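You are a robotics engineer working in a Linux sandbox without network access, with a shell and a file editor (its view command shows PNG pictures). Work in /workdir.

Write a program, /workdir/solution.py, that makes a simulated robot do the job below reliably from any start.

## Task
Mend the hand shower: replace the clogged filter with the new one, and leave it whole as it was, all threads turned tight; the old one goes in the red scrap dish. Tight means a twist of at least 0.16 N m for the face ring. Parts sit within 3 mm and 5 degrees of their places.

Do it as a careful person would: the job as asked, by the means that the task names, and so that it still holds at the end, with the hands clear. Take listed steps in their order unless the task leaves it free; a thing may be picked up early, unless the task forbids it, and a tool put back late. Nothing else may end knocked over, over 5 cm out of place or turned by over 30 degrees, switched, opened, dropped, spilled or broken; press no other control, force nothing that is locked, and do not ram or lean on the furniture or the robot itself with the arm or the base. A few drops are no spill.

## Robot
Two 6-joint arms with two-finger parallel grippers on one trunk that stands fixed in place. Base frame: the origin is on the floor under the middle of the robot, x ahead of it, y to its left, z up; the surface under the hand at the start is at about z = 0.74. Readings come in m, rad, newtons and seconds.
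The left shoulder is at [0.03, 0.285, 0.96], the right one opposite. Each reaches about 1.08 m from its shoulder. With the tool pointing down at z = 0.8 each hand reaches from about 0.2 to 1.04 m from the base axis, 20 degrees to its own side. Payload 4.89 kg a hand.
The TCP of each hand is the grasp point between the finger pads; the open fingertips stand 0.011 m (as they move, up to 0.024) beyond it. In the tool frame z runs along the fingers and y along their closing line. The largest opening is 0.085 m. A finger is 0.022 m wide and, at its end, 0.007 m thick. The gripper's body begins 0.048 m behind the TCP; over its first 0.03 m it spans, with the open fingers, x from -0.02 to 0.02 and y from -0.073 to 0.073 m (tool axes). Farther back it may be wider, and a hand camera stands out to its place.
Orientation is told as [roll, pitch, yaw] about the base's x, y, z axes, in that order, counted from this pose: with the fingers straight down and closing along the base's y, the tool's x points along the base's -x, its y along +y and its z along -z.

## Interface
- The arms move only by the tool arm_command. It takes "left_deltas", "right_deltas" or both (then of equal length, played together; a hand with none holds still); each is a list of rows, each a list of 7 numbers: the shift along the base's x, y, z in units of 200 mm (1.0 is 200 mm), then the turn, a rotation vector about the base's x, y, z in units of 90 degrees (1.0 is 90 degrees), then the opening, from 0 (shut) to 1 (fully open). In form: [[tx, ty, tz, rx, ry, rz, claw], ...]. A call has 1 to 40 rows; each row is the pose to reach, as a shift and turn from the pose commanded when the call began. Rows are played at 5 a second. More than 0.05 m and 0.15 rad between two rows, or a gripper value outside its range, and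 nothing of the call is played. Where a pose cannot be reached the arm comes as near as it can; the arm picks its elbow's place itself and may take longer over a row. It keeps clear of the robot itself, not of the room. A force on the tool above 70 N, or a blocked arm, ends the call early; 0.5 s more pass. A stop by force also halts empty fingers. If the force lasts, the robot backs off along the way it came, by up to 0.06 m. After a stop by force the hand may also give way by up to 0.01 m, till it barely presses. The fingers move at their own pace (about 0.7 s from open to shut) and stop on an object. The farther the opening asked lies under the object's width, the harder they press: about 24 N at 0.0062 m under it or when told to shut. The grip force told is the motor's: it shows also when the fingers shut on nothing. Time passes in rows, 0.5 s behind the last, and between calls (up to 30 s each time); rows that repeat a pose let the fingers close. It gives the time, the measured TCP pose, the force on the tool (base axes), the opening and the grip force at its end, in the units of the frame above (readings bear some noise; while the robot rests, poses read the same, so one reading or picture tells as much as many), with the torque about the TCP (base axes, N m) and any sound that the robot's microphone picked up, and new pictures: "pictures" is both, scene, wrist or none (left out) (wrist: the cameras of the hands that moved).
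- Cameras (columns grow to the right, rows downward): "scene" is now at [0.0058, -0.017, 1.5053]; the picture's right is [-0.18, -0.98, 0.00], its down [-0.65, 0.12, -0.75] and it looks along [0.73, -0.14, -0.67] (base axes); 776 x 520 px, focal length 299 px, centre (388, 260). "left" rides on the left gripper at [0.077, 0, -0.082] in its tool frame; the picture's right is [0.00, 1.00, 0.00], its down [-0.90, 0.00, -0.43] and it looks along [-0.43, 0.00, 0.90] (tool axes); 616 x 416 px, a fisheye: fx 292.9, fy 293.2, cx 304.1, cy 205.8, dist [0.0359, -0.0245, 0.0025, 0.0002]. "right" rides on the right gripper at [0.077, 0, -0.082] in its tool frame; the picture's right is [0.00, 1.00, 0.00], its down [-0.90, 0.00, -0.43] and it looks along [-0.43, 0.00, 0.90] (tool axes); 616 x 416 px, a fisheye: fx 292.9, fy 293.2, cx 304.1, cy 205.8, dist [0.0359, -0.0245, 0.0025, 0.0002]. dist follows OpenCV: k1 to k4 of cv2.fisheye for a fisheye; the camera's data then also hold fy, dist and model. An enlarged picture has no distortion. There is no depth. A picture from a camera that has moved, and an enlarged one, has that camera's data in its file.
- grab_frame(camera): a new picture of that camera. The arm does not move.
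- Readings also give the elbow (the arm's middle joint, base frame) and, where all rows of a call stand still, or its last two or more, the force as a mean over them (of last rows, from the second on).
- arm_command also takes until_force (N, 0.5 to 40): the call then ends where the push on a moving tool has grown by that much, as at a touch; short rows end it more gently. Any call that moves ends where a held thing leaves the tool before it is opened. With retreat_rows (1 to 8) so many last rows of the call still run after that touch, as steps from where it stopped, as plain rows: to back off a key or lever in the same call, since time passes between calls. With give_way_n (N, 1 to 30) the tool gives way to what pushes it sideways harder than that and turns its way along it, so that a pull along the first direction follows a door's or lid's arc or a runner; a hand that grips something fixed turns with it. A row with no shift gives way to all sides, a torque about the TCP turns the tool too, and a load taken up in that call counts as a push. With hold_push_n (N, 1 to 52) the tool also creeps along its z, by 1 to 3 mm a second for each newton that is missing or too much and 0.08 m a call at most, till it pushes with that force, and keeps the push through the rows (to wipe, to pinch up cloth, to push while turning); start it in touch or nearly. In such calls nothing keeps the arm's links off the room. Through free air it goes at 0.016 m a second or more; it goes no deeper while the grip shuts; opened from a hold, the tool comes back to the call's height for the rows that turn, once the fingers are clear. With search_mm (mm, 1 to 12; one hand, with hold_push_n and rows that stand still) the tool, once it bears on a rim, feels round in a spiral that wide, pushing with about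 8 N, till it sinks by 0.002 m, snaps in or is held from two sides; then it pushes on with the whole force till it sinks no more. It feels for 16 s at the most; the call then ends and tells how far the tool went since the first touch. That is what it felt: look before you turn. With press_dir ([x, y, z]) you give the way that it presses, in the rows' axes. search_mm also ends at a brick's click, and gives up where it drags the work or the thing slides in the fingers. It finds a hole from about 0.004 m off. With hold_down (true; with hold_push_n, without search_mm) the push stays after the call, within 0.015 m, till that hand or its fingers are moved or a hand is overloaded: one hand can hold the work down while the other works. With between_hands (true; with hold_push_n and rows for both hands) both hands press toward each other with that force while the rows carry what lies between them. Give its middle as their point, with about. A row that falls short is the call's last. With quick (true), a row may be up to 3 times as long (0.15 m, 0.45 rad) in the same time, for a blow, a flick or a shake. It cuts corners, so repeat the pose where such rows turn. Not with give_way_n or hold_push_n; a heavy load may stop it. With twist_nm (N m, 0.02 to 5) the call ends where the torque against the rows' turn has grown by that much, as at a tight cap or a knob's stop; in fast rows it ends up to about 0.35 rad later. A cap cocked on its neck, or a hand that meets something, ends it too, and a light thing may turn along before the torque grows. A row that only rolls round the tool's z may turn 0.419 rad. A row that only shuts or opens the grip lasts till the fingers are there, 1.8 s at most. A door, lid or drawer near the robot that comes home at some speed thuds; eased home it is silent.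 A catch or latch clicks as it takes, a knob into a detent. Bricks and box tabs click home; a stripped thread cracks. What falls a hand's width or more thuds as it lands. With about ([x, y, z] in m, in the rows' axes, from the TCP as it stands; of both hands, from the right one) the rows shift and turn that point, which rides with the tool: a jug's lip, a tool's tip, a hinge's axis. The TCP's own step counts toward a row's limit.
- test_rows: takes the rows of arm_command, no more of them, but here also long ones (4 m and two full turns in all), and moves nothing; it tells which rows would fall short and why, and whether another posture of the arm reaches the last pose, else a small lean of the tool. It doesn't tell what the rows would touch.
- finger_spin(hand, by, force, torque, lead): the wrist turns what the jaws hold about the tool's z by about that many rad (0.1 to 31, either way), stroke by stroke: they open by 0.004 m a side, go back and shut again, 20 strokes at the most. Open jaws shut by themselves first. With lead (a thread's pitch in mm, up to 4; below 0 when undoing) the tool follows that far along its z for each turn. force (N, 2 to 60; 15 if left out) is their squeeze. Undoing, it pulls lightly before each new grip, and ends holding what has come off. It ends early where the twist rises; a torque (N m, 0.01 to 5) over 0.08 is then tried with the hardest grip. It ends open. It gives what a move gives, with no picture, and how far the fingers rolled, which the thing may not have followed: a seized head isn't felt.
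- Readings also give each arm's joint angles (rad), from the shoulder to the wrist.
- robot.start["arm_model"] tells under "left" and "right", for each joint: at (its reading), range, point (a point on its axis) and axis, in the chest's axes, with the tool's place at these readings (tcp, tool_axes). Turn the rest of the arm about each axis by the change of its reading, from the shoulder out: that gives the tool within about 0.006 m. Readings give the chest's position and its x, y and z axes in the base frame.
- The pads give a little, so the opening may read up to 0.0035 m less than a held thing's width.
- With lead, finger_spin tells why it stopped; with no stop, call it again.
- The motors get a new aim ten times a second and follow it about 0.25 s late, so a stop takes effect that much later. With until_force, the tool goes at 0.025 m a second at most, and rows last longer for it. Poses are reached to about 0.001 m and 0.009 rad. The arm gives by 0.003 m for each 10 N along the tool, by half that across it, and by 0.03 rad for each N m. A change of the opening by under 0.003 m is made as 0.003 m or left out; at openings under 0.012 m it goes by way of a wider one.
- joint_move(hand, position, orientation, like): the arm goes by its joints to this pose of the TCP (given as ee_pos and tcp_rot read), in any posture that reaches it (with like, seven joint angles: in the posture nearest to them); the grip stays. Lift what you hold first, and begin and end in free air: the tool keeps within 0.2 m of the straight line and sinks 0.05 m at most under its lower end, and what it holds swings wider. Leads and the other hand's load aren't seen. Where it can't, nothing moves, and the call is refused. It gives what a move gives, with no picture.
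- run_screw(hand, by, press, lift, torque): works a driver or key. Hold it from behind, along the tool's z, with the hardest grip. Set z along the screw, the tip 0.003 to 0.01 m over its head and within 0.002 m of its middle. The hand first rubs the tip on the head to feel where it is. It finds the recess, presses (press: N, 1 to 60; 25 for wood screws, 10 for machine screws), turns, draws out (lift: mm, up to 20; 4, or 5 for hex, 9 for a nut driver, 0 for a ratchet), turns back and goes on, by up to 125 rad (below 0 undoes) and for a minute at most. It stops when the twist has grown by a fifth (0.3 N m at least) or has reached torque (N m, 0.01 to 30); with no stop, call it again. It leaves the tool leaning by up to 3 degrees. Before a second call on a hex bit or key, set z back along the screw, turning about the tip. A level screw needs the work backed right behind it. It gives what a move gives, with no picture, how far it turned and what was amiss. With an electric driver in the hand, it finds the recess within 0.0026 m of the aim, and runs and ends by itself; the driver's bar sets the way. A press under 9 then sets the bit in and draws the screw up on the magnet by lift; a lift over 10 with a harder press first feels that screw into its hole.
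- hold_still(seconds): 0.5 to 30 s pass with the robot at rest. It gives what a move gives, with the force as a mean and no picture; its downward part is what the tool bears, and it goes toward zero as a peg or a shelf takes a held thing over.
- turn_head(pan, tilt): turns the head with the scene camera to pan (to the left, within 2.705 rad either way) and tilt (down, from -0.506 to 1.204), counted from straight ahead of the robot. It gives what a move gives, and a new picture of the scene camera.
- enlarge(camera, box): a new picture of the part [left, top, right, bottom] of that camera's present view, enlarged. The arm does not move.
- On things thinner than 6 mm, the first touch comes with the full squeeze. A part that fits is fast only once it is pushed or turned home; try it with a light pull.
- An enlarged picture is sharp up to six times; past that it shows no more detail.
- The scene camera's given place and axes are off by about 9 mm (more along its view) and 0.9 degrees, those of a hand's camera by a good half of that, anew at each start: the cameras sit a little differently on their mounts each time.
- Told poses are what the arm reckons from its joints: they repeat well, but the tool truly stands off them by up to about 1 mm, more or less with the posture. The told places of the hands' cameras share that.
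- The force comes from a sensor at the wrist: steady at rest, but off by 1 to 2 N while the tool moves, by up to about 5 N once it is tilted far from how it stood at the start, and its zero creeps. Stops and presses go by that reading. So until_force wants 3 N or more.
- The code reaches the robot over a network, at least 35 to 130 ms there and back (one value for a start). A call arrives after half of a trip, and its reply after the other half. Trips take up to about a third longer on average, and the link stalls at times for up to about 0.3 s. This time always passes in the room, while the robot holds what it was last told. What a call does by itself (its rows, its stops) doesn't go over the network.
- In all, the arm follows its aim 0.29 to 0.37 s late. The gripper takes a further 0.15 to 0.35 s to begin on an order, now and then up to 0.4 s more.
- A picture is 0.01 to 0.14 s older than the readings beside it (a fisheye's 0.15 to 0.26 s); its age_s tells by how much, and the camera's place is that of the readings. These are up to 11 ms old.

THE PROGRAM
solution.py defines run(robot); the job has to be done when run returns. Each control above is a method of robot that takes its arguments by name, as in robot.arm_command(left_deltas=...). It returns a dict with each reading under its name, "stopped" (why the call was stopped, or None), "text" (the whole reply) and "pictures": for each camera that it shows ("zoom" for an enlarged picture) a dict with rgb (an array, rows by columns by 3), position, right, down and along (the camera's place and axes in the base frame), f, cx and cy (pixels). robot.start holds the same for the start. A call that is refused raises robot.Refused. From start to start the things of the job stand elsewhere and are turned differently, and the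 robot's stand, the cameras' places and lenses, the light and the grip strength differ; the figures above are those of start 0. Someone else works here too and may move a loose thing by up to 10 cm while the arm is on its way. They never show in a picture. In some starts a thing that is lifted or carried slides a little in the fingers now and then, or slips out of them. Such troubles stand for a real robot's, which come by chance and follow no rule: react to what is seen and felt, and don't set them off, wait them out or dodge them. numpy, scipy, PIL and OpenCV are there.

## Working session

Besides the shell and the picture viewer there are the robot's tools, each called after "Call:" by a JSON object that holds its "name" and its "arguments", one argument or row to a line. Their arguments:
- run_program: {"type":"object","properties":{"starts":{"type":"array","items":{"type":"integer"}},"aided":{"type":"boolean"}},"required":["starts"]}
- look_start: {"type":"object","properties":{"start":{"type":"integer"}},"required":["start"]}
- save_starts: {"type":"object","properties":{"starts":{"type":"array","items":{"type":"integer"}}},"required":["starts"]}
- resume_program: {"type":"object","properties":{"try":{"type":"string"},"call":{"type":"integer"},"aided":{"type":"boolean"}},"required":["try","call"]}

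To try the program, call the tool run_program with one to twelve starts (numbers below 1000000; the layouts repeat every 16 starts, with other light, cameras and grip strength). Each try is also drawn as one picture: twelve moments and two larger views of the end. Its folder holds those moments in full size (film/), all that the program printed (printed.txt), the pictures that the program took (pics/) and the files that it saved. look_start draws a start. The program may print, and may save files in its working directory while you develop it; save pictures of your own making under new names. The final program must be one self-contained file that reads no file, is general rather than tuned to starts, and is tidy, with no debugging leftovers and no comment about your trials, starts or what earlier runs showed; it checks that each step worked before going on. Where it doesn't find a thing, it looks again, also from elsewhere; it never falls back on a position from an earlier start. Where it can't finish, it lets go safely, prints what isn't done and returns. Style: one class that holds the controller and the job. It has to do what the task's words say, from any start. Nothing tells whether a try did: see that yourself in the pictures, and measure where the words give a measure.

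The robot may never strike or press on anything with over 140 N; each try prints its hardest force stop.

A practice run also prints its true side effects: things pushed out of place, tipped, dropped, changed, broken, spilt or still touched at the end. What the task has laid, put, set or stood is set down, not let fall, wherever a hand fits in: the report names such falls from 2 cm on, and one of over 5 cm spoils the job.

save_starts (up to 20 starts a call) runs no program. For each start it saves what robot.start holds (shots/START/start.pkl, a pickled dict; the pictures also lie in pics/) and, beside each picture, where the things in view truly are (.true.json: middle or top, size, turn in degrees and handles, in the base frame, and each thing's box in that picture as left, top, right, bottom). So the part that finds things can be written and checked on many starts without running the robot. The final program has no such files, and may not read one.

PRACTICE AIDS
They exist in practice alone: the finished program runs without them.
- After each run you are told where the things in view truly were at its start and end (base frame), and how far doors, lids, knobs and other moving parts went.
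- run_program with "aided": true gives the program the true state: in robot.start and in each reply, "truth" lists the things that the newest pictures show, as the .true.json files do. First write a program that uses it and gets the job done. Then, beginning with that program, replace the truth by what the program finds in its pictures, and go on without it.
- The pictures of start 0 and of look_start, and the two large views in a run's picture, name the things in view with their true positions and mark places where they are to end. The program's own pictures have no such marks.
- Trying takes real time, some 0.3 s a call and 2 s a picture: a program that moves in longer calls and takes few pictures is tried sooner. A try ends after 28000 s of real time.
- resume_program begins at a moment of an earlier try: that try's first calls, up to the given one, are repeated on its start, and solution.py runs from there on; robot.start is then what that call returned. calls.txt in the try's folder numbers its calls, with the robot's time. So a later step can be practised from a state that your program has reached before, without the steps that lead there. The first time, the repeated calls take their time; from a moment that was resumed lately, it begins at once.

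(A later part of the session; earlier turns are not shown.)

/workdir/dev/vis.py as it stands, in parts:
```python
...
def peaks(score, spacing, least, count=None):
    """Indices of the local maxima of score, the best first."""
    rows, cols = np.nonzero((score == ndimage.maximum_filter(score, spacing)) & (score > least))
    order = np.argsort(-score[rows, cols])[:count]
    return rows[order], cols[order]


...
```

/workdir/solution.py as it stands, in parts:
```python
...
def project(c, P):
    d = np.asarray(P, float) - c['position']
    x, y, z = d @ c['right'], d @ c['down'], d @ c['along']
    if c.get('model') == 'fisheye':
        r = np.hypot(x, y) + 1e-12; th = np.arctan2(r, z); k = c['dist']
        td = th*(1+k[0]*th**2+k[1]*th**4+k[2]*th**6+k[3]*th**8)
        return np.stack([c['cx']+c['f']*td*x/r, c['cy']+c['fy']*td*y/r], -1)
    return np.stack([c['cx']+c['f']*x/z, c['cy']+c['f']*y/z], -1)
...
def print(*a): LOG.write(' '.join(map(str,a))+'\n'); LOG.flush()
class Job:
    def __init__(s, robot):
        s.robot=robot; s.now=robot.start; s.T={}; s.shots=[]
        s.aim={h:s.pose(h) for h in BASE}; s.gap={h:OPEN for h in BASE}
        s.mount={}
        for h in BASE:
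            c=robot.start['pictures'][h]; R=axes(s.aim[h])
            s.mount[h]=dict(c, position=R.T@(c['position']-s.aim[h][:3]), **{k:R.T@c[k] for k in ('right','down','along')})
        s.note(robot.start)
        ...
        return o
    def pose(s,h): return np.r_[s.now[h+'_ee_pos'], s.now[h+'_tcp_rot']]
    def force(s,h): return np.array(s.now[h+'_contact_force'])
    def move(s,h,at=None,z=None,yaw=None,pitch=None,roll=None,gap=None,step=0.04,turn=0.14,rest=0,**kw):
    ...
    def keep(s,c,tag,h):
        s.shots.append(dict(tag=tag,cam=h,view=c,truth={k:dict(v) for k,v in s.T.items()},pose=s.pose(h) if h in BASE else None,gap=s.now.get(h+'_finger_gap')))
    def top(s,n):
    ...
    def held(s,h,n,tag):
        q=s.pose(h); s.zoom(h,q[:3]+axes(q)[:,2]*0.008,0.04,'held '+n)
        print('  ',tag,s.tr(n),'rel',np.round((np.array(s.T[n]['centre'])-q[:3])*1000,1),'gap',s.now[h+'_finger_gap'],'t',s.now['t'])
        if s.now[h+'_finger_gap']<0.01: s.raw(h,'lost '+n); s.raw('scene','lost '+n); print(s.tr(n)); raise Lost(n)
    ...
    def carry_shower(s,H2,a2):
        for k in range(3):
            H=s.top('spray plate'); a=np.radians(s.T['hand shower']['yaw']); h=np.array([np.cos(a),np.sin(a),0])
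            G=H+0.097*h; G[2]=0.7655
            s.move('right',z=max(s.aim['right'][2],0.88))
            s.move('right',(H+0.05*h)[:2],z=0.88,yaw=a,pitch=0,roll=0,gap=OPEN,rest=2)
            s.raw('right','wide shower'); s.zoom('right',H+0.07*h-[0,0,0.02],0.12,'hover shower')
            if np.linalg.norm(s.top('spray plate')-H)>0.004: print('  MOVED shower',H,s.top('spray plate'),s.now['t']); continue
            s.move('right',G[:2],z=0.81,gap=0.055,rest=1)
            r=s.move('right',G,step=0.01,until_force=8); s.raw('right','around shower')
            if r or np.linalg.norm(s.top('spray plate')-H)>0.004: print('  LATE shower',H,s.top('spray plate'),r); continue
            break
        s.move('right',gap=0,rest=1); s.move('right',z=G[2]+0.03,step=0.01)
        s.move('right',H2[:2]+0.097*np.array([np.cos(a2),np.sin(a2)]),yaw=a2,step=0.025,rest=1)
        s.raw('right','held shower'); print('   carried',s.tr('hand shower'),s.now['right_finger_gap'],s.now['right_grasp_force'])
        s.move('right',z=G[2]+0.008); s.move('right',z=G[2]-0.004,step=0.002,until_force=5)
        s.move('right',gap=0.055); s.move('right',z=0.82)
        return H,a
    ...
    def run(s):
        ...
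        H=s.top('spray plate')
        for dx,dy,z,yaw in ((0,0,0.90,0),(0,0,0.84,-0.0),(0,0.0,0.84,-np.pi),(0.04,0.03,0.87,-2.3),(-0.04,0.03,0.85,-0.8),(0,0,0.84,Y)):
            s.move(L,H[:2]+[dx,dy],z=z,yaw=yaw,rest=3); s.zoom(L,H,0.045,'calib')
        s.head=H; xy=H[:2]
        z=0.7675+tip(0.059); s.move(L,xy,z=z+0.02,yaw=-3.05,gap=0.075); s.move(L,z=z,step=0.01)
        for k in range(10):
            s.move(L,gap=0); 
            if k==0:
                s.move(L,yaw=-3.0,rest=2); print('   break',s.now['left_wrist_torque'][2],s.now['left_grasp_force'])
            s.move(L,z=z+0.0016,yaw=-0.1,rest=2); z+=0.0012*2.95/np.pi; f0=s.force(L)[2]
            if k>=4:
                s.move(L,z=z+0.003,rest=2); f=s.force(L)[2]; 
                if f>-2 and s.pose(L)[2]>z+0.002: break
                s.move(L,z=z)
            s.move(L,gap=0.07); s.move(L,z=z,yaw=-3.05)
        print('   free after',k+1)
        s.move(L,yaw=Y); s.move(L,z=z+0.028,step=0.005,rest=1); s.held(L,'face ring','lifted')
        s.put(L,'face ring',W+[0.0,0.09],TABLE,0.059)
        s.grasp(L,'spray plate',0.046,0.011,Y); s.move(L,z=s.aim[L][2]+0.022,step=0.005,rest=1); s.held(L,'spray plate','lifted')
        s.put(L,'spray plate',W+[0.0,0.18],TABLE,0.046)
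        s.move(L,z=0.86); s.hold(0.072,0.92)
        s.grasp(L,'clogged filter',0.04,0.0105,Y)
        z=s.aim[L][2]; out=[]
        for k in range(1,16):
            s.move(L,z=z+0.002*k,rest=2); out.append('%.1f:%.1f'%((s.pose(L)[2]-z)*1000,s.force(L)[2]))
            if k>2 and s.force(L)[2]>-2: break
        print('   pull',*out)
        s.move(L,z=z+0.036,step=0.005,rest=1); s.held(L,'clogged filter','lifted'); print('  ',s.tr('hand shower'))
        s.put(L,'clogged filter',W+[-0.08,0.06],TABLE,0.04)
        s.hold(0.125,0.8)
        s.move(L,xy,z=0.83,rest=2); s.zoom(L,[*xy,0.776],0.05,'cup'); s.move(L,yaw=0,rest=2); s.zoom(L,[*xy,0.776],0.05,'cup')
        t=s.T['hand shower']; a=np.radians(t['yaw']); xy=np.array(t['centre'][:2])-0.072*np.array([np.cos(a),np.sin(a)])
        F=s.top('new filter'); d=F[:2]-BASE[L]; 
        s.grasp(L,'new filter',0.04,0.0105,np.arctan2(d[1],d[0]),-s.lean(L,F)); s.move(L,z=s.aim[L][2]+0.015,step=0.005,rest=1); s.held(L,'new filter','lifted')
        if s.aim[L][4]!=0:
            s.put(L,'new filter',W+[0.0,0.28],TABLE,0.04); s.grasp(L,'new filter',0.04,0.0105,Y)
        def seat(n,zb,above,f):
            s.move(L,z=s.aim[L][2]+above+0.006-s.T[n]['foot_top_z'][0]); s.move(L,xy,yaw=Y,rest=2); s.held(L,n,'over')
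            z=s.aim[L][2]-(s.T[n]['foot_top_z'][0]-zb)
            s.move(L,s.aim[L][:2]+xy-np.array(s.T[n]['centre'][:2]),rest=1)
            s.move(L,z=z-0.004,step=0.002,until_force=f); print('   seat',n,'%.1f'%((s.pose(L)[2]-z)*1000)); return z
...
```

```bash
cd /workdir && cat > dev/final.py <<'E'
"""Mends the hand shower: swaps its clogged filter for the new one and scraps the old one.

The right hand brings the shower to where both hands reach and holds it by the handle. The left hand
takes the head apart and builds it up again. The right hand then lays the shower back and puts the
clogged filter in the red dish.

A hand's pose is [x, y, z, roll, pitch, yaw]. A round part's "face" is the middle of its top and its
lean, [x, y, z, lean about x, lean about y]. Points within a face are complex numbers.
A step that raises InterruptedError is begun anew; RuntimeError ends the job.
"""
from collections import namedtuple

import cv2
import numpy as np
from scipy import ndimage
from scipy.optimize import least_squares
from scipy.signal import fftconvolve
from scipy.spatial.transform import Rotation

# The robot and its table.
TABLE = 0.740
TRAVEL = TABLE + 0.12
FULL_GAP = 0.085
TOOL_DOWN = np.diag([-1.0, 1.0, -1.0])
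ARM_BASES = {"left": np.array([0.06, 0.42]), "right": np.array([0.06, -0.42])}
PARKED = {"left": [0.55, 0.32, 1.05], "right": [0.55, -0.5, 1.05]}
PATCHES = np.array([[x, y] for x in (0.84, 0.58) for y in (-0.15, 0.15, -0.45)])
BENCH = np.array([0.63, -0.05])
SIDEWAYS = -np.pi / 2
ATTEMPTS = 6

# The shower. A part is gripped depth under its top, and fitted is the height of that top on the head.
# An edge is a circle's radius, its drop under the top, and the arc that shows, in degrees from the camera.
Part = namedtuple("Part", "name width height depth fitted edges least_score")
ROUND, NEAR_SIDE = 180, 55
FILTER_EDGES = ((0.0196, 0.0, ROUND), (0.0059, 0.0, ROUND), (0.0198, 0.0395, NEAR_SIDE))
RING_EDGES = ((0.0239, 0.0, ROUND), (0.0289, 0.0, ROUND))
RING = Part("face ring", 0.0585, 0.017, 0.0135, TABLE + 0.0505, RING_EDGES, 0.64)
PLATE = Part("spray plate", 0.046, 0.0165, 0.0105, TABLE + 0.0525, None, None)
OLD = Part("clogged filter", 0.040, 0.040, 0.0105, TABLE + 0.048, FILTER_EDGES, 0.45)
NEW = OLD._replace(name="new filter")
CUP = Part("filter cup", 0.052, 0.036, None, TABLE + 0.036, ((0.0205, 0.0012, ROUND), (0.0254, 0.0, ROUND)), 0.55)
HANDLE = Part("handle", 0.0243, 0.025, None, TABLE + 0.025, None, None)
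NOZZLES = np.concatenate([0.006 * k * np.exp(2j * np.pi * np.arange(6 * k) / (6 * k)) for k in (1, 2, 3)])
RING_TIGHT = TABLE + 0.0433
THREAD_LEAD = 0.0024 / (2 * np.pi)
STROKE = (-3.05, -0.1)
FINAL_TWIST = 0.4

# Where parts wait, from the bench; and the right hand's holds, as distance from the head and pitch.
WAITING = {RING: (-0.085, 0.175), PLATE: (0.01, 0.2), OLD: (-0.095, 0.045), NEW: (0.025, 0.1)}
CARRY_REACH, FAR_HOLD, NEAR_HOLD = 0.097, (0.125, 0.8), (0.072, 0.92)

# How far a face may differ from its guess, as standard deviations.
FLAT, FREE = np.array([1, 1, 1e-5, 1e-4, 1e-4]), np.array([1, 1, 0.01, 0.05, 0.05])


def tool_axes(pose):
    return Rotation.from_euler("xyz", pose[3:]).as_matrix() @ TOOL_DOWN


def fingertip(gap):
    """How far the fingertips stand beyond the TCP at an opening."""
    return np.interp(gap, [0.024, 0.04, 0.047, 0.059, 0.067, 0.085], [0.0235, 0.0222, 0.0209, 0.0185, 0.0166, 0.0103])


def outward(hand, place):
    """The yaw away from a hand's arm towards a place, and the pitch with which the hand still reaches it."""
    way = place[:2] - ARM_BASES[hand]
    return np.arctan2(way[1], way[0]), -np.arcsin(np.clip((np.linalg.norm(way) - 0.885) / 0.2, 0.0, 0.65))


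def direction(angle):
    return np.array([np.cos(angle), np.sin(angle)])


def wrapped(angle):
    return (angle + np.pi) % (2 * np.pi) - np.pi


def apart(one, other):
    """The distance between two places, seen from above."""
    return np.linalg.norm(np.subtract(one[:2], other[:2]))


def level_face(place, height):
    return np.array([place[0], place[1], height, 0.0, 0.0])


def face_axes(face):
    return Rotation.from_rotvec([face[3], face[4], 0.0]).as_matrix()


def face_from(middle, normal):
    lean = np.array([-normal[1], normal[0]])
    return np.r_[middle, lean / np.sinc(np.arccos(min(normal[2], 1.0)) / np.pi)]


def lowered(face, drop):
    return np.r_[face[:3] - drop * face_axes(face)[:, 2], face[3:]]


def from_face(face, spots):
    return face[:3] + np.stack([spots.real, spots.imag], -1) @ face_axes(face)[:, :2].T


def onto_face(face, eye, rays):
    """The points of a face at which rays from the eye meet it."""
    axes = face_axes(face)
    origin, rays = (eye - face[:3]) @ axes, rays @ axes
    hits = origin - rays * (origin[2] / rays[:, 2:])
    return hits[:, 0] + 1j * hits[:, 1]


def camera_axes(view):
    return np.column_stack([view["right"], view["down"], view["along"]])


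def remounted(view, error):
    """The view with its camera shifted and turned by error, which is given in the camera's own axes."""
    axes = camera_axes(view)
    right, down, along = (axes @ Rotation.from_rotvec(error[3:]).as_matrix()).T
    return dict(view, position=view["position"] + axes @ error[:3], right=right, down=down, along=along)


def at_height(view, face, height):
    """The place on the line of sight to a face that has the given height."""
    sight = face[:3] - view["position"]
    return view["position"] + sight * (height - view["position"][2]) / sight[2]


def project(view, points):
    x, y, z = np.moveaxis((np.asarray(points) - view["position"]) @ camera_axes(view), -1, 0)
    if view.get("model") == "fisheye":
        radius = np.hypot(x, y) + 1e-12
        angle = np.arctan2(radius, z)
        scale = angle * np.polyval([*view["dist"][::-1], 1.0], angle ** 2) / radius
    else:
        scale = 1.0 / np.maximum(z, 1e-4)
    return np.stack([view["cx"] + view["f"] * scale * x, view["cy"] + view.get("fy", view["f"]) * scale * y], -1)


def sample(view, points):
    """The logarithms of the colours at a 2-D array of points, and which of the points are in the picture."""
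    u, v = np.moveaxis(project(view, points).astype(np.float32), -1, 0)
    rows, cols = view["log"].shape[:2]
    inside = (u >= 0) & (v >= 0) & (u <= cols - 1) & (v <= rows - 1)
    return cv2.remap(view["log"], u, v, cv2.INTER_LINEAR, borderMode=cv2.BORDER_REPLICATE), inside


def grid(half, step):
    ticks = np.arange(-round(half / step), round(half / step) + 1) * step
    return ticks[:, None] + 1j * ticks[None, :]


def peaks(score, spacing, least, count=None):
    """Indices of the local maxima of score, the best first."""
    rows, cols = np.nonzero((score == ndimage.maximum_filter(score, spacing)) & (score > least))
    order = np.argsort(-score[rows, cols])[:count]
    return rows[order], cols[order]


def find_nozzles(view, face, half):
    """Rays to the nozzles of a spray plate within half of a face, and their places on the plate; or None."""
    step = 0.0004
    spots = grid(half + 0.022, step)
    grey = sample(view, from_face(face, spots))[0].mean(2)
    dark = cv2.GaussianBlur(grey, (0, 0), 3.5) - cv2.GaussianBlur(grey, (0, 0), 1.75)
    dx, dy = np.gradient(dark)
    (dxx, dxy), dyy = np.gradient(dx), np.gradient(dy, axis=1)
    at = peaks(np.where(dxx * dyy - dxy ** 2 > 0.17 * (dxx + dyy) ** 2, dark, 0), 7, 0.03)
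    dots = spots[at] - step * (dx[at] / dxx[at] + 1j * dy[at] / dyy[at])
    votes = np.zeros(spots.shape)
    votes[at] = 1
    basis = np.column_stack([np.ones(len(NOZZLES)), NOZZLES.real, NOZZLES.imag])
    best, most = None, 27
    for scale in (1.0, 0.93, 1.08, 0.86, 1.16):
        radius = np.abs(grid(0.025, step)) / scale
        rings = np.cos(2 * np.pi * radius / 0.006) * (radius > 0.003) * (radius < 0.021)
        patterns = scale * np.outer(np.exp(1j * np.radians(np.arange(0, 60, 3))), NOZZLES)
        for centre in spots[peaks(fftconvolve(votes, rings, "same"), 7, 12, 4)]:
            near = dots[np.abs(dots - centre) < 0.026]
            misses = np.abs(centre + patterns[..., None] - near).min(2)
            model = centre + patterns[np.minimum(misses, 0.002).sum(1).argmin()]
            for reach in (0.002, 0.0015, 0.0008):
                match = near[np.abs(model[:, None] - near).argmin(1)]
                good = np.abs(match - model) < reach
                model = basis @ np.linalg.lstsq(basis[good], match[good], rcond=None)[0]
            if good.sum() > most:
                best, most = (from_face(face, match[good]) - view["position"], NOZZLES[good]), good.sum()
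    return best


def nozzle_misses(face, eye, rays, places):
    """How far the rays pass from the nozzles of a plate at face, however it is turned."""
    hits = onto_face(face, eye, rays)
    turn = np.vdot(places, hits)
    misses = hits - places * turn / abs(turn)
    return np.r_[misses.real, misses.imag]


def circle_scores(view, face, half, edges):
    """Points within half of a face, and how well the picture's edges run round each, from -1 to 1."""
    step = 0.0005
    radii = [radius for radius, _, arc in edges if arc == ROUND]
    spots = grid(half + max(radii) + 0.002, step)
    colour, inside = sample(view, from_face(face, spots))
    dx, dy = np.gradient(cv2.GaussianBlur(colour, (0, 0), 1.0), axis=(0, 1))
    slopes = ((dx + 1j * dy) ** 2).mean(2)
    disc = grid(max(radii) + 0.002, step)
    bands = [np.exp(-0.5 * ((np.abs(disc) - radius) / 0.0004) ** 2) for radius in radii]
    kernel = np.mean([band / band.sum() for band in bands], 0) * np.exp(-2j * np.angle(disc))
    scores = fftconvolve(inside * slopes / (np.abs(slopes) + 0.015 ** 2), kernel, "valid").real
    margin = (len(spots) - len(scores)) // 2
    return spots[margin:margin + len(scores), margin:margin + len(scores)], scores


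def edge_rays(view, face, edge, reach):
    """Rays to the strongest change of colour within reach of one of a part's edges."""
    radius, drop, arc = edge
    plane = lowered(face, drop)
    spokes = np.exp(2j * np.pi * np.arange(360) / 360)
    offsets, step = np.linspace(-1.5 * reach, 1.5 * reach, 61, retstep=True)
    colour, inside = sample(view, from_face(plane, np.outer(spokes, radius + offsets)))
    colour = np.exp(colour - colour.mean((1, 2), keepdims=True))
    slope = ndimage.gaussian_filter(colour, (1.2, 0.00012 / step, 0), (0, 1, 0), mode=("wrap", "nearest", "nearest"))
    slope = np.linalg.norm(slope[:, 10:-10], axis=2) / step
    offset = offsets[10 + slope.argmax(1)]
    side = np.degrees(np.abs(np.angle(spokes / complex(*(view["position"] - face[:3])[:2]))))
    good = inside.all(1) & (slope.max(1) > 100) & (np.abs(offset) < 0.97 * reach) & (side <= arc)
    return (from_face(plane, spokes * (radius + offset)) - view["position"])[good][::3]


def solve_face(misses, start, guess, spread):
    """The face that makes the misses small, with outliers counting little."""
    def terms(face):
        scaled = misses(face) / 0.00015
        return np.r_[0.5 * np.sign(scaled) * np.sqrt(np.log1p(scaled ** 2)), (face - guess) / spread]
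    return least_squares(terms, start, x_scale=[0.001, 0.001, 0.001, 0.02, 0.02]).x


def fit_edges(view, guess, edges, spread):
    face = guess
    for reach in (0.0012, 0.0007, 0.0005):
        found = [(edge_rays(view, face, edge, reach), *edge[:2]) for edge in edges]
        face = solve_face(lambda trial: np.concatenate([
            np.abs(onto_face(lowered(trial, drop), view["position"], rays)) - radius for rays, radius, drop in found
        ]), face, guess, spread)
    return face


def is_brown(view, face):
    red, _, blue = np.median(sample(view, from_face(face, np.outer(NOZZLES[6:18], [0.8, 1.25])))[0], axis=(0, 1))
    return red - blue > 0.36


def find_part(view, part, guesses, half, spread=FREE):
    """The face of a part within half of one of the guessed faces, or None."""
    if part == PLATE:
        for guess in guesses:
            found = find_nozzles(view, guess, half)
            if found:
                return solve_face(lambda face: nozzle_misses(face, view["position"], *found), guess, guess, spread)
        return None
    candidates = []
    for guess in guesses:
        spots, scores = circle_scores(view, guess, half, part.edges)
        at = peaks(scores, 9, 0.35, 4)
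        candidates += [(score, np.r_[from_face(guess, spot), guess[3:]]) for score, spot in zip(scores[at], spots[at])]
    for _, start in sorted(candidates, key=lambda candidate: -candidate[0])[:8]:
        face = fit_edges(view, start, part.edges, spread)
        if circle_scores(view, face, 0.0005, part.edges)[1].max() > part.least_score:
            if part not in (OLD, NEW) or is_brown(view, face) == (part == OLD):
                return face
    return None


def shows_handle(view, head, heading):
    """Above 1 where the strip from head along heading has streaky chrome and then a grey grip on green."""
    along = np.r_[direction(heading), 0.0]
    axis = np.r_[head[:2], TABLE + HANDLE.height / 2] + np.linspace(0.055, 0.13, 76)[:, None] * along
    across = np.cross(along, axis[50] - view["position"])
    across *= HANDLE.width / 2 / np.linalg.norm(across)
    colour, inside = sample(view, axis[:, None] + np.linspace(-1.7, 1.7, 41)[:, None] * across)
    green = (colour[45:, :, 1] - colour[45:, :, 0]).mean(0)
    contrast = min(green[:8].mean(), green[-8:].mean()) - green[9:-9].mean()
    chrome = colour[:22, 10:-10].mean(2)
    streaks = np.abs(np.diff(chrome, axis=1)).mean() - np.abs(np.diff(chrome, axis=0)).mean()
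    return inside.all() * contrast / 0.022 * np.clip(streaks / 0.04, 0, 1)


def find_heading(view, head):
    """The direction from the shower's head along its handle, or None."""
    headings = np.radians(np.arange(-180, 180))
    scores = [shows_handle(view, head, heading) for heading in headings]
    return headings[np.argmax(scores)] if max(scores) > 1 else None


def find_dish(view, place, half):
    """The middle of a red dish within half of a place, or None."""
    step = 0.002
    spots = grid(half + 0.07, step)
    colour, inside = sample(view, from_face(level_face(place, TABLE + 0.022), spots))
    red = ndimage.binary_opening(inside & (colour[..., 0] - colour[..., 1] > 0.7), iterations=2).astype(np.uint8)
    if red.sum() < 500:
        return None
    hull = cv2.fillConvexPoly(np.zeros_like(red), cv2.convexHull(cv2.findNonZero(red)), 1)
    room = ndimage.distance_transform_edt(np.pad(hull, 1))[1:-1, 1:-1] * step
    middle = spots[room > room.max() - step].mean()
    return place[:2] + [middle.real, middle.imag] if 0.04 < room.max() < 0.08 else None


class ShowerMender:
    """The controller of both hands, and the job."""

    def __init__(self, robot):
        self.robot = robot
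        self.readings = robot.start
        self.aim = {hand: np.r_[robot.start[hand + "_ee_pos"], robot.start[hand + "_tcp_rot"]] for hand in PARKED}
        self.opening = dict.fromkeys(PARKED, FULL_GAP)
        self.first_views = dict(robot.start["pictures"])
        self.first_poses = {hand: pose.copy() for hand, pose in self.aim.items()}
        self.mount_errors = {}
        self.held = dict.fromkeys(PARKED)
        self.in_tool = {}      # the middle and the normal of each held part's face, in tool axes
        self.places = {}       # where the top of each loose part was last seen
        self.taken_spots = []
        self.blocked = 0       # how often the fingers have met something on their way down in this step
        self.top = PLATE       # what the shower's head shows from above
        self.head = None
        self.heading = SIDEWAYS
        self.home = None
        self.hold = None
        self.dish = None

    # Moving and feeling

    def pose(self, hand):
        pose = np.r_[self.readings[hand + "_ee_pos"], self.readings[hand + "_tcp_rot"]]
        pose[5] = self.aim[hand][5] + wrapped(pose[5] - self.aim[hand][5])
        return pose

    def gap(self, hand):
        return self.readings[hand + "_finger_gap"]

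    def push(self, hand):
        """The upward force on the tool."""
        return self.readings[hand + "_contact_force"][2]

    def twist(self, hand):
        return self.readings[hand + "_wrist_torque"][2]

    def move(self, hand, to=(), z=None, pitch=None, yaw=None, gap=None, step=0.03, turn=0.14, rest=0, **stops):
        """Moves straight to a pose, keeping what isn't given. Tells whether one of the stops ended the move."""
        start = self.aim[hand]
        goal = start.copy()
        goal[:len(to)] = to
        for index, value in ((2, z), (4, pitch), (5, yaw)):
            if value is not None:
                goal[index] = value
        if gap is not None:
            self.opening[hand] = min(gap, FULL_GAP)
        way = goal - start
        count = int(max(np.linalg.norm(way[:3]) / step, np.abs(way[3:]).sum() / turn)) + 1
        path = [start + way * k / count for k in range(1, count + 1)] + [goal] * rest
        stopped = None
        while path and not stopped:
            origin = self.aim[hand]
            poses = [pose for pose in path[:40] if abs(pose[5] - origin[5]) < 3.0]
            path = path[len(poses):]
            rows = [np.r_[(pose[:3] - origin[:3]) / 0.2,
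                          Rotation.from_matrix(tool_axes(pose) @ tool_axes(origin).T).as_rotvec() / (np.pi / 2),
                          self.opening[hand] / FULL_GAP].tolist() for pose in poses]
            self.readings = self.robot.arm_command(**{hand + "_deltas": rows}, **stops)
            self.aim[hand] = poses[-1]
            stopped = self.readings["stopped"]
        if stopped:
            reached = self.pose(hand)
            if "row's line" in stopped and way[:3].any():
                reached = start + way * np.clip((reached - start)[:3] @ way[:3] / (way[:3] @ way[:3]), 0, 1)
            self.aim[hand] = reached
        self.check_grip(hand)
        if stopped and "asked" not in stopped:
            raise InterruptedError(f"the {hand} hand was {stopped}")
        return bool(stopped)

    def check_grip(self, hand):
        part = self.held[hand]
        if part and self.gap(hand) < max(part.width - 0.015, 0.012):
            self.held[hand] = None
            if part != HANDLE:
                self.places[part] = np.r_[self.pose(hand)[:2], TABLE + part.height]
            raise InterruptedError(f"the {part.name} slipped out of the fingers")

    def settle(self, hand):
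        """Takes out the small difference between the pose aimed at and the one reached."""
        goal, reached = self.aim[hand], self.pose(hand)
        if np.linalg.norm((goal - reached)[:3]) > 0.006:
            raise InterruptedError(f"the {hand} hand fell short")
        self.aim[hand] = reached
        self.move(hand, goal, rest=2)

    def rise(self, hand):
        if self.aim[hand][2] < TRAVEL - 0.001:
            self.move(hand, z=TRAVEL, step=0.02)

    def park(self, hand):
        if np.linalg.norm(self.aim[hand][:3] - PARKED[hand]) > 0.01:
            self.rise(hand)
            self.move(hand, [*PARKED[hand], 0.0, 0.0, 0.0], gap=FULL_GAP, step=0.04)

    def close_on(self, hand, part):
        self.move(hand, gap=0.0, rest=1)
        if abs(self.gap(hand) - part.width) > 0.004:
            self.move(hand, gap=part.width + 0.025)
            raise InterruptedError(f"the fingers did not close on the {part.name}")

    def release(self, hand, part):
        self.held[hand] = None
        self.move(hand, gap=part.width + 0.016)

    def touch_down(self, hand, drop):
        """Lowers the hand till it touches, which should be after drop. Returns how much earlier it was."""
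        goal = self.pose(hand)[2] - drop
        touched = drop > 0.008 and self.move(hand, z=goal + 0.007, step=0.004, until_force=6)
        if not touched:
            self.move(hand, z=goal - 0.007, step=0.0015, until_force=4)
        return self.pose(hand)[2] - goal

    # Looking

    def look(self, camera, point=None, radius=None):
        """A new picture; with a point, an enlarged one of what lies within radius of it."""
        if point is None:
            view = self.robot.grab_frame(camera=camera)["pictures"][camera]
        else:
            first, point = self.first_views[camera], np.array(point[:3])
            if camera in PARKED:
                now, then = self.pose(camera), self.first_poses[camera]
                point = then[:3] + tool_axes(then) @ tool_axes(now).T @ (point - now[:3])
            size = np.array(first["rgb"].shape[1::-1])
            half = np.clip(first["f"] * radius / np.linalg.norm(point - first["position"]), 40, size[1] / 2 - 2)
            middle = np.clip(project(first, point), half, size - half)
            box = np.r_[middle - half, middle + half].astype(int).tolist()
            view = self.robot.enlarge(camera=camera, box=box)["pictures"]["zoom"]
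        view = dict(view, log=np.log(view["rgb"].astype(np.float32) + 8))
        return remounted(view, self.mount_errors.get(camera, np.zeros(6)))

    def calibrate(self, hand):
        """Finds how a hand's camera really sits, from the spray plate's nozzles seen from several poses."""
        face, sightings = level_face(self.head, PLATE.fitted), []
        self.rise(hand)
        for dx, dy, up, yaw in ((0, 0, 0.11, 0.0), (0, 0, 0.05, 0.0), (-0.04, 0.03, 0.06, -0.8),
                                (0.04, 0.03, 0.08, -2.3), (0, 0, 0.05, -2.3), (0, 0, 0.05, SIDEWAYS)):
            self.move(hand, face[:3] + [dx, dy, up], pitch=0.0, yaw=yaw, gap=FULL_GAP, rest=3)
            view = self.look(hand, face, 0.05)
            found = find_nozzles(view, face, 0.025)
            if found is None:
                raise InterruptedError("the spray plate is not where it was")
            sightings.append((view, found[0] @ camera_axes(view), found[1]))

        def terms(unknowns):
            error, plate = unknowns[:6], unknowns[6:]
            views = [remounted(view, error) for view, _, _ in sightings]
            misses = [nozzle_misses(plate, view["position"], rays @ camera_axes(view).T, places)
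                      for view, (_, rays, places) in zip(views, sightings)]
            return np.r_[np.concatenate(misses) / 0.0003, error[:3] / 0.005, error[3:] / 0.01,
                         (plate[2] - PLATE.fitted) / 0.0001]

        fit = least_squares(terms, np.r_[np.zeros(6), face], x_scale=0.001)
        if fit.fun.std() > 1.5:
            raise InterruptedError("the shower moved while it was looked at")
        self.mount_errors[hand], self.head = fit.x[:6], fit.x[6:8]

    def search(self, near):
        """Yields pictures of the table, each with the middle of its patch: from the head, then from the hands."""
        patches = sorted(PATCHES, key=lambda patch: apart(patch, near))
        for second_look in (False, True):
            self.park("left")
            if second_look or not self.held["right"]:
                self.clear_right_hand()
            self.first_views["scene"] = self.robot.turn_head(pan=-0.1, tilt=0.75)["pictures"]["scene"]
            for patch in patches:
                yield self.look("scene", [*patch, TABLE + 0.03], 0.2), patch
        for patch in patches:
            hand = "left" if patch[1] > 0 else "right"
            self.park("right" if hand == "left" else "left")
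            self.rise(hand)
            self.move(hand, [patch[0] - 0.04, patch[1], TABLE + 0.21, 0.0, 0.0, 0.0], gap=FULL_GAP, rest=3)
            view = self.look(hand, [*patch, TABLE + 0.03], 0.2)
            self.park(hand)
            yield view, patch

    def leads(self, known, finder):
        """Yields places at which a thing may be: the known one, then those that the finder sees in a search."""
        if known is not None:
            yield known
        for view, patch in self.search(PATCHES[0] if known is None else known):
            found = finder(view, patch)
            if found is not None:
                yield found

    # The shower

    def locate_shower(self):
        """Brings the right hand over the shower, in line with its handle."""
        def head_near(view, place, half=0.16):
            return find_part(view, self.top, [level_face(place, self.top.fitted)], half, FLAT)

        self.park("left")
        for lead in self.leads(self.head, head_near):
            head, heading = lead[:2], self.heading
            for _ in range(4):
                self.rise("right")
                over = head + 0.05 * direction(heading)
                self.move("right", [*over, TABLE + 0.145, 0.0, 0.0, heading], gap=FULL_GAP, rest=2)
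                for view, half in ((self.look("right", [*over, TABLE + 0.03], 0.13), 0.05), (None, 0.14)):
                    view = view or self.look("right")
                    face = head_near(view, head, half)
                    seen = None if face is None else find_heading(view, face)
                    if seen is not None:
                        break
                if face is None:
                    break
                steady = seen is not None and apart(face, head) < 0.012 and abs(seen - heading) < 0.12
                head, heading = face[:2], wrapped(heading + 2.0) if seen is None else seen
                if steady:
                    self.head, self.heading = head, heading
                    return
        raise RuntimeError("the hand shower was not found")

    def move_shower(self, head, heading):
        """Carries the shower by its handle till its head and heading are the given ones."""
        self.let_go_of_shower()
        self.locate_shower()
        if apart(self.head, head) < 0.015 and abs(self.heading - heading) < 0.1:
            return
        grip = np.r_[self.head + CARRY_REACH * direction(self.heading), TABLE + 0.002 + fingertip(HANDLE.width)]
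        self.move("right", grip[:2], z=grip[2] + 0.045, yaw=self.heading, gap=0.055, rest=1)
        touched = self.move("right", grip, step=0.008, rest=1, until_force=8)
        view, across = self.look("right"), direction(self.heading + np.pi / 2)
        shifts = np.linspace(-0.012, 0.012, 13)
        if touched or max(shows_handle(view, self.head + shift * across, self.heading) for shift in shifts) < 1:
            raise InterruptedError("the handle is not between the fingers")
        self.close_on("right", HANDLE)
        self.held["right"] = HANDLE
        self.home = self.home or (self.head, self.heading)
        try:
            self.move("right", z=grip[2] + 0.031, step=0.01)
            self.move("right", head + CARRY_REACH * direction(heading), yaw=heading, step=0.025, rest=1)
            self.move("right", z=grip[2] + 0.008, step=0.005)
            self.move("right", z=grip[2] - 0.004, step=0.002, until_force=5)
        finally:
            self.heading = self.aim["right"][5]
            self.head = self.aim["right"][:2] - CARRY_REACH * direction(self.heading)
        self.let_go_of_shower()
        self.locate_shower()
        if apart(self.head, head) > 0.02 or abs(self.heading - heading) > 0.15:
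            raise InterruptedError("the shower is not where it was laid")

    def let_go_of_shower(self):
        if self.held["right"] == HANDLE:
            self.held["right"] = self.hold = None
            self.move("right", gap=0.052)

    def clear_right_hand(self):
        self.let_go_of_shower()
        self.park("right")

    def hold_shower(self, hold):
        """Has the right hand hold the shower at the bench, leaning away from the head."""
        if self.hold == hold:
            return
        if self.hold is None:
            self.move_shower(BENCH, SIDEWAYS)
            if "right" not in self.mount_errors:
                self.calibrate("right")
                self.locate_shower()
        self.let_go_of_shower()
        reach, pitch = hold
        height = TABLE + 0.002 + fingertip(HANDLE.width) * np.cos(pitch) + 0.011 * np.sin(pitch)
        grip = np.r_[self.head + reach * direction(self.heading), height]
        self.move("right", z=max(self.aim["right"][2], height + 0.03))
        self.move("right", [*grip[:2], height + 0.03, 0.0, pitch, self.heading], gap=0.05)
        if self.move("right", grip, step=0.008, until_force=8):
            raise InterruptedError("the fingers met something beside the handle")
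        self.close_on("right", HANDLE)
        self.held["right"], self.hold = HANDLE, hold
        try:
            if "left" not in self.mount_errors:
                self.calibrate("left")
            self.measure_head()
        except InterruptedError:
            self.let_go_of_shower()
            raise

    def see_on_head(self, part, heights):
        """Looks at the head with the left hand. Returns the picture and the part's face there, or None."""
        if apart(self.aim["left"], self.head) > 0.02:
            self.rise("left")
            self.move("left", self.head, pitch=0.0, yaw=SIDEWAYS)
        self.move("left", [*self.head, TABLE + 0.098, 0.0, 0.0, SIDEWAYS], step=0.015, rest=2)
        view = self.look("left", [*self.head, part.fitted], 0.045)
        if part == RING:
            part = RING._replace(least_score=0.45)
        elif part.edges:
            part = part._replace(edges=part.edges[:2])
        return view, find_part(view, part, [level_face(self.head, height) for height in heights], 0.012)

    def measure_head(self):
        """Checks that the head lies level and shows what it should, and notes where its axis is."""
        view, face = self.see_on_head(self.top, [self.top.fitted])
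        if face is None or abs(face[2] - self.top.fitted) > 0.0025 or np.hypot(*face[3:]) > 0.05:
            raise InterruptedError(f"the {self.top.name} does not show level in its place")
        self.head = at_height(view, face, self.top.fitted)[:2]

    # Loose parts

    def obstacles(self, part):
        """Place, radius and top of what else is known to lie on the table."""
        things = [(place, other.width / 2 + 0.003, place[2]) for other, place in self.places.items() if other != part]
        things += [(self.head + reach * direction(self.heading), 0.015, HANDLE.fitted) for reach in np.arange(0.04, 0.18, 0.02)]
        things += [(self.head, 0.03, self.top.fitted)]
        return things + ([] if self.dish is None else [(self.dish, 0.095, TABLE + 0.025)])

    def free_spot(self, part):
        spots = [WAITING[part]] + [(x, y) for y in (0.1, 0.19, 0.28, 0.37) for x in (0.01, -0.09)]
        others = [place for other, place in self.places.items() if other != part] + self.taken_spots
        for spot in BENCH + np.array(spots):
            if all(apart(spot, other) > 0.075 for other in others):
                return spot
        raise RuntimeError(f"there is no room to set down the {part.name}")

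    def grasp_turn(self, hand, part):
        """The yaw and pitch with which the hand reaches a part and its fingers keep clear of other things."""
        place = self.places[part]
        yaw, pitch = outward(hand, place)
        if apart(place, self.head) < 0.02 and self.hold:
            return SIDEWAYS, 0.0
        if pitch < -0.1:
            return yaw, pitch
        if hand == "left" and apart(place, ARM_BASES[hand]) < 0.8:
            yaw = SIDEWAYS

        def crowding(turn):
            fingers = [place[:2] + side * (part.width / 2 + 0.02) * direction(yaw + turn + np.pi / 2) for side in (-1, 1)]
            return sum(max(0.0, radius + 0.02 - apart(finger, other))
                       for finger in fingers for other, radius, _ in self.obstacles(part))

        turns = sorted((0.0, 0.8, -0.8, 1.4, -1.4), key=crowding)
        return yaw + turns[self.blocked % len(turns)], pitch

    def spot(self, hand, part):
        """The face of a part as the hand's camera sees it near its last place, or None."""
        place = self.places[part]
        close = self.look(hand, place, 0.065)
        standing = [level_face(place, TABLE + part.height + up) for up in (0.0, 0.005)]
        face = find_part(close, part, [level_face(place, place[2])] + standing, 0.035)
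        if face is None:
            face = find_part(self.look(hand), part, standing, 0.14)
        if face is None and apart(place, self.head) < 0.05:
            perched = [level_face(self.head, part.fitted + up) for up in np.arange(0.0, 0.032, 0.004)]
            face = find_part(close, RING._replace(least_score=0.5) if part == RING else part, perched, 0.02)
        return face

    def approach(self, hand, part):
        """Hovers over a part, ready to grasp it, following it if it has moved. Returns its face."""
        def part_near(view, patch):
            return find_part(view, part, [level_face(patch, TABLE + part.height + 0.002)], 0.16, FLAT)

        for lead in self.leads(self.places.get(part), part_near):
            self.places[part] = lead[:3]
            for _ in range(4):
                place = self.places[part]
                if hand == "left" and place[1] < self.head[1] - 0.03 and apart(place, self.head) > 0.04:
                    self.clear_right_hand()
                yaw, pitch = self.grasp_turn(hand, part)
                self.rise(hand)
                self.move(hand, [*place[:2], TRAVEL, 0.0, pitch, yaw], gap=part.width + 0.02, rest=2)
                face = self.spot(hand, part)
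                if face is None:
                    break
                self.places[part] = face[:3]
                if apart(face, place) < 0.012:
                    return face
        raise RuntimeError(f"the {part.name} was not found")

    def pick(self, hand, part):
        """Takes a part by its rim, unless the hand has it already."""
        if self.held[hand] == part:
            return
        face = self.approach(hand, part)
        pose = self.aim[hand]
        tips = face[:3] + [0.0, 0.0, 0.011 * abs(np.sin(pose[4])) - part.depth]
        grip = tips - tool_axes(pose)[:, 2] * fingertip(part.width)
        self.move(hand, grip[:2], z=grip[2] + 0.025, step=0.015)
        if self.move(hand, grip, step=0.005, rest=2, until_force=6):
            self.blocked += 1
            raise InterruptedError(f"the fingers met something beside the {part.name}")
        view = self.look(hand, face, 0.042)
        seen = find_part(view, part._replace(least_score=0.45), [face], 0.006)
        if seen is None:
            raise InterruptedError(f"the {part.name} is not between the fingers")
        face = np.r_[at_height(view, seen, face[2]), seen[3:]] if abs(seen[2] - face[2]) < 0.002 else seen
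        self.move(hand, self.aim[hand][:2] + face[:2] - tips[:2])
        self.settle(hand)
        self.close_on(hand, part)
        self.note_held(hand, part, face)

    def note_held(self, hand, part, face):
        pose = self.pose(hand)
        self.held[hand] = part
        self.in_tool[hand] = (face[:3] - pose[:3]) @ tool_axes(pose), face_axes(face)[:, 2] @ tool_axes(pose)

    def held_face(self, hand):
        pose, (middle, normal) = self.pose(hand), self.in_tool[hand]
        return face_from(pose[:3] + tool_axes(pose) @ middle, tool_axes(pose) @ normal)

    def held_bottom(self, hand):
        """The height of the lowest point of the held part."""
        part, face = self.held[hand], self.held_face(hand)
        return lowered(face, part.height)[2] - part.width / 2 * np.sin(np.hypot(*face[3:]))

    def measure_held(self, hand):
        """Looks at how the held part sits in the fingers now. Tells whether it could be seen."""
        part, face = self.held[hand], self.held_face(hand)
        view, hinge = self.look(hand, face, 0.042), tool_axes(self.pose(hand))[:2, 1]
        for leans in ([0.0], np.arange(-0.35, 0.36, 0.07)):
            guesses = [face + [0.0, 0.0, dz, *(lean * hinge)]
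                       for lean in leans for dz in (0.0, -0.0025, 0.0025, -0.005, 0.005, -0.0075)]
            seen = find_part(view, part._replace(least_score=0.55), guesses, 0.012)
            if seen is not None:
                self.note_held(hand, part, seen)
                return True
        return False

    def carry(self, hand, goal, **turn):
        """Carries the held part to over a place, just high enough to clear what lies on the way."""
        part = self.held[hand]
        way = np.linspace(self.pose(hand)[:2], goal, 30)
        tops = [top for place, radius, top in self.obstacles(part)
                if np.linalg.norm(way - place[:2], axis=1).min() < radius + part.width / 2 + 0.015]
        clear = max([TABLE + 0.012] + tops) + 0.011
        for _ in range(2):
            lift = clear - self.held_bottom(hand)
            if lift > 0.002:
                self.move(hand, z=self.aim[hand][2] + lift, step=0.005, rest=2)
                if self.push(hand) < -4:
                    self.move(hand, z=self.aim[hand][2] - lift, step=0.005)
                    self.release(hand, part)
                    self.let_go_of_shower()
                    raise InterruptedError(f"the {part.name} did not come free")
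                self.measure_held(hand)
        self.move(hand, goal, z=self.aim[hand][2] + min(lift, 0.0), step=0.025, rest=2, **turn)

    def line_up(self, hand, axis):
        """Brings the held part upright over a place. Tells whether it was seen to be so."""
        for _ in range(3):
            seen = self.measure_held(hand)
            face, pose = self.held_face(hand), self.aim[hand].copy()
            lean = face[3:] if np.hypot(*face[3:]) > 0.017 else np.zeros(2)
            upright = Rotation.from_rotvec([*-lean, 0.0])
            angles = (upright * Rotation.from_euler("xyz", pose[3:])).as_euler("xyz")
            pose[3:] += wrapped(angles - pose[3:])
            middle = lowered(face, self.held[hand].height / 2)[:3] - self.pose(hand)[:3]
            pose[:2] = axis - upright.apply(middle)[:2]
            self.move(hand, pose, step=0.01, turn=0.05, rest=1)
            self.settle(hand)
            if not lean.any():
                break
        return seen

    def set_aside(self, part):
        """Sets the part in the left hand down on a free spot."""
        spot = self.free_spot(part)
        self.carry("left", spot, yaw=SIDEWAYS)
        self.line_up("left", spot)
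        if self.touch_down("left", self.held_bottom("left") - TABLE) > 0.009:
            self.taken_spots.append(spot)
            self.move("left", z=self.aim["left"][2] + 0.015)
            raise InterruptedError("something lies on the spot")
        self.places[part] = np.r_[self.held_face("left")[:2], TABLE + part.height]
        self.release("left", part)
        self.rise("left")

    # The ring's thread

    def ring_height(self):
        """The height of the top of the ring on the head."""
        _, face = self.see_on_head(RING, RING_TIGHT + np.arange(0.0, 0.016, 0.0025))
        if face is None:
            raise InterruptedError("the face ring does not show on the head")
        return face[2]

    def grip_ring(self, top, yaw):
        """Takes a new grip on the ring, whose top is at the given height. Returns the hand's height."""
        height = max(top, RING_TIGHT) - RING.depth + fingertip(RING.width)
        self.move("left", gap=RING.width + 0.013)
        self.move("left", self.head, yaw=yaw)
        if self.move("left", z=height, step=0.005, rest=1, until_force=8):
            raise InterruptedError("the fingers met something beside the face ring")
        self.settle("left")
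        self.close_on("left", RING)
        return height

    def unscrew_ring(self):
        """Turns the ring off its thread and ends holding it."""
        self.hold_shower(FAR_HOLD)
        top = self.ring_height()
        for _ in range(14):
            height = self.grip_ring(top, STROKE[0])
            lead = THREAD_LEAD * (STROKE[1] - STROKE[0])
            self.move("left", z=height + lead + 0.0005, yaw=STROKE[1], rest=2)
            top = min(top + lead, RING.fitted + 0.0005)
            if top > RING.fitted - 0.0003:
                self.move("left", z=height + lead + 0.003, rest=2)
                if self.push("left") > -2:
                    self.note_held("left", RING, level_face(self.head, top + 0.003))
                    self.places[RING] = np.r_[self.head, RING.fitted]
                    return
                self.move("left", z=height + lead)
        raise RuntimeError("the face ring does not come off its thread")

    def tighten_ring(self):
        """Turns the ring down its thread and against its stop."""
        self.hold_shower(FAR_HOLD)
        top = self.ring_height()
        for _ in range(11):
            height = self.grip_ring(top, STROKE[1])
            lead = THREAD_LEAD * (STROKE[1] - STROKE[0])
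            stiff = self.move("left", z=height - lead - 0.001, yaw=STROKE[0], turn=0.1, twist_nm=0.12)
            top -= THREAD_LEAD * (STROKE[1] - self.aim["left"][5])
            if stiff:
                break
        twist = 0.0
        if stiff and top < RING_TIGHT + 0.0025:
            for _ in range(80):
                if self.aim["left"][5] < STROKE[0] - 0.2:
                    self.grip_ring(top, SIDEWAYS)
                self.move("left", yaw=self.aim["left"][5] - (0.04 if twist < 0.17 else 0.018), rest=2)
                twist = self.twist("left")
                if twist > FINAL_TWIST:
                    break
        self.release("left", RING)
        self.move("left", z=TABLE + 0.098)
        if twist > FINAL_TWIST and self.ring_height() < RING_TIGHT + 0.0015:
            self.measure_head()
            return
        self.unscrew_ring()
        self.attempt(self.put_on, RING)
        raise InterruptedError("the face ring did not run down its thread")

    # The job

    def take_off(self, part, uncovered, hold):
        """Lifts a part off the head and sets it aside."""
        if part not in self.places or apart(self.places[part], self.head) < 0.02:
            self.hold_shower(hold)
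            self.places.setdefault(part, np.r_[self.head, part.fitted])
        self.pick("left", part)
        self.top = uncovered
        self.set_aside(part)

    def put_on(self, part):
        """Seats a part on the head."""
        self.hold_shower(NEAR_HOLD if part == NEW else FAR_HOLD)
        self.pick("left", part)
        if abs(self.aim["left"][4]) > 0.1 or not self.hold:
            self.set_aside(part)
            self.hold_shower(NEAR_HOLD if part == NEW else FAR_HOLD)
            self.pick("left", part)
        self.carry("left", self.head, yaw=SIDEWAYS)
        if not self.line_up("left", self.head):
            self.set_aside(part)
            raise InterruptedError(f"the {part.name} can't be seen in the fingers")
        short = self.touch_down("left", self.held_face("left")[2] - part.fitted)
        if short > (0.0245 if part == NEW else 0.0025):
            self.move("left", z=self.aim["left"][2] + 0.012, step=0.005, rest=1)
            raise InterruptedError(f"the {part.name} caught on its way down")
        if part == NEW:
            self.move("left", z=self.aim["left"][2] - short - 0.008, step=0.001, until_force=15)
        self.places[part] = np.r_[self.head, part.fitted]
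        self.release("left", part)
        _, face = self.see_on_head(part, part.fitted + np.arange(0.0, 0.012, 0.003))
        if face is None or face[2] > part.fitted + 0.002 or np.hypot(*face[3:]) > 0.05:
            raise InterruptedError(f"the {part.name} does not sit home")
        del self.places[part]
        if part != RING:
            self.top = part

    def find_loose_things(self):
        """Notes where the shower's neighbours are, so that carried things keep clear of them."""
        self.dish = next(self.leads(None, lambda view, patch: find_dish(view, patch, 0.16)), None)
        if self.dish is None:
            raise RuntimeError("the scrap dish was not found")

    def lay_shower_back(self):
        self.park("left")
        self.move_shower(*self.home or (self.head, self.heading))

    def scrap_old_filter(self):
        if not self.held["right"]:
            self.find_loose_things()
            self.pick("right", OLD)
        if apart(self.aim["right"], self.dish) > 0.2:
            self.carry("right", [min(self.aim["right"][0], self.dish[0] - 0.15), self.dish[1]], yaw=0.0)
        for _ in range(4):
            yaw, pitch = outward("right", self.dish - [0.04, 0.0])
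            spot = self.dish - 0.012 * direction(yaw)
            self.carry("right", spot, yaw=yaw, pitch=pitch)
            dish = find_dish(self.look("right"), self.dish, 0.12)
            if dish is None:
                raise RuntimeError("the scrap dish is not where it was")
            moved, self.dish = apart(dish, self.dish), dish
            if moved < 0.012:
                break
        self.measure_held("right")
        if self.touch_down("right", self.held_bottom("right") - TABLE - 0.004) > 0.01:
            self.move("right", z=self.aim["right"][2] + 0.015)
            raise InterruptedError("the clogged filter met the dish's rim")
        self.places[OLD] = self.held_face("right")[:3]
        self.release("right", OLD)
        self.move("right", z=TRAVEL + 0.03, rest=2)
        face, dish = self.spot("right", OLD), find_dish(self.look("right"), self.dish, 0.12)
        if face is None or dish is None or apart(face, dish) > 0.05:
            raise InterruptedError("the clogged filter is not in the dish")

    def attempt(self, step, *arguments):
        for _ in range(ATTEMPTS):
            try:
                step(*arguments)
                self.blocked = 0
                return
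            except InterruptedError as trouble:
                print(f"Trying again: {trouble}.")
        raise RuntimeError("it failed again and again")

    def withdraw(self):
        """Sets down whatever is still held and takes both hands away."""
        for hand in PARKED:
            try:
                if self.held[hand] and not (hand == "right" and self.hold):
                    self.move(hand, z=TABLE + 0.02, step=0.002, until_force=5)
            except InterruptedError:
                pass
            self.held[hand] = None
            self.move(hand, gap=max(self.opening[hand], self.gap(hand) + 0.02))
            self.park(hand)

    def mend(self):
        steps = [
            ("find the scrap dish", self.find_loose_things),
            ("unscrew the face ring", self.unscrew_ring),
            ("take off the face ring", self.take_off, RING, PLATE, FAR_HOLD),
            ("take off the spray plate", self.take_off, PLATE, OLD, FAR_HOLD),
            ("take out the clogged filter", self.take_off, OLD, CUP, NEAR_HOLD),
            ("check the empty cup", self.measure_head),
            ("put in the new filter", self.put_on, NEW),
            ("put the spray plate back", self.put_on, PLATE),
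            ("put the face ring back", self.put_on, RING),
            ("tighten the face ring", self.tighten_ring),
            ("lay the shower back", self.lay_shower_back),
            ("put the clogged filter in the scrap dish", self.scrap_old_filter),
        ]
        try:
            while steps:
                self.attempt(*steps[0][1:])
                steps.pop(0)
            print("Done: the new filter is in, the ring is tight and the clogged filter is in the scrap dish.")
        except (RuntimeError, self.robot.Refused) as trouble:
            print(f"Stopped, as {trouble}. Not done: {', '.join(step[0] for step in steps)}.")
        finally:
            self.withdraw()


def run(robot):
    ShowerMender(robot).mend()
E
cat > dev/wrap.py <<'E'


# ---- development wrapper
import functools, traceback, time
np.set_printoptions(precision=4, suppress=True, linewidth=200)
_LOG = open('log.txt', 'w'); _D = [0]; _N = [0]; _M = [None]
def _log(*a): _LOG.write('%d %s%s\n' % (_N[0], ' ' * _D[0], ' '.join(map(str, a)))); _LOG.flush()
def _fmt(x):
    if isinstance(x, Part): return x.name
    if isinstance(x, dict): return 'view'
    if isinstance(x, (tuple, list)): return '(' + ','.join(_fmt(y) for y in x[:3]) + ')'
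    if isinstance(x, (float, np.floating)): return '%.4f' % x
    return getattr(x, '__name__', str(x))
def _trace(name, f, skip):
    @functools.wraps(f)
    def g(*a, **k):
        _log('>', name, *[_fmt(x) for x in a[skip:]]); _D[0] += 1
        try: r = f(*a, **k)
        except Exception as e:
            _D[0] -= 1; _log('<!', name, repr(e)); raise
        _D[0] -= 1
        if r is not None: _log('<', name, _fmt(r))
        if name == 'calibrate': _log('mount', a[0].mount_errors, a[0].head)
        if name == 'measure_held': _log('in_tool', a[0].in_tool[a[1]][0] * 1000, a[0].in_tool[a[1]][1])
        return r
    return g
for _n in 'locate_shower move_shower hold_shower calibrate measure_head approach pick measure_held carry line_up set_aside ring_height unscrew_ring tighten_ring take_off put_on find_loose_things lay_shower_back scrap_old_filter withdraw touch_down'.split():
    if hasattr(ShowerMender, _n): setattr(ShowerMender, _n, _trace(_n, getattr(ShowerMender, _n), 1))
def _result(name, f):
    def g(*a, **k):
        r = f(*a, **k); _log('=', name, _fmt(a[1]) if name == 'find_part' else '', r); return r
    return g
for _n in ('find_part', 'find_heading', 'find_dish'): globals()[_n] = _result(_n, globals()[_n])
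class _Proxy:
    def __init__(s, r): s.r = r; s.start = r.start; s.Refused = r.Refused
    def __getattr__(s, n):
        def f(**k):
            _N[0] += 1; o = getattr(s.r, n)(**k)
            if n == 'arm_command':
                h = 'left' if 'left_deltas' in k else 'right'
                _log('.', h[0], o['t'], np.round(np.array(o[h + '_ee_pos']) * 1000, 1).tolist(), o[h + '_tcp_rot'], 'F', o[h + '_contact_force'], 'Tz', o[h + '_wrist_torque'][2], 'g', o[h + '_finger_gap'], (o['stopped'] or '')[:70],
                     *[l[:120] for l in o['text'].split('\n') if l.strip() and not l.startswith(('left_', 'right_', 'chest', 'head', 't:', 'left joints', 'right joints', 'stopped'))])
            else: _log('pic', n, k.get('camera'))
            return o
        return f
def run(robot):
    try: ShowerMender(_Proxy(robot)).mend()
    except Exception: print(traceback.format_exc()[-900:])
E
cat > dev/build.sh <<'E'
#!/bin/bash
cd /workdir
if [ "$1" = pure ]; then cp dev/final.py solution.py; else cat dev/final.py dev/wrap.py $2 > solution.py; fi
python -c "import ast;ast.parse(open('solution.py').read())" && wc -l solution.py
E
chmod +x dev/build.sh; dev/build.sh dev; python -m pyflakes dev/final.py 2>&1 | head
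```

```text
1025 solution.py
python3.13: No module named pyflakes
```

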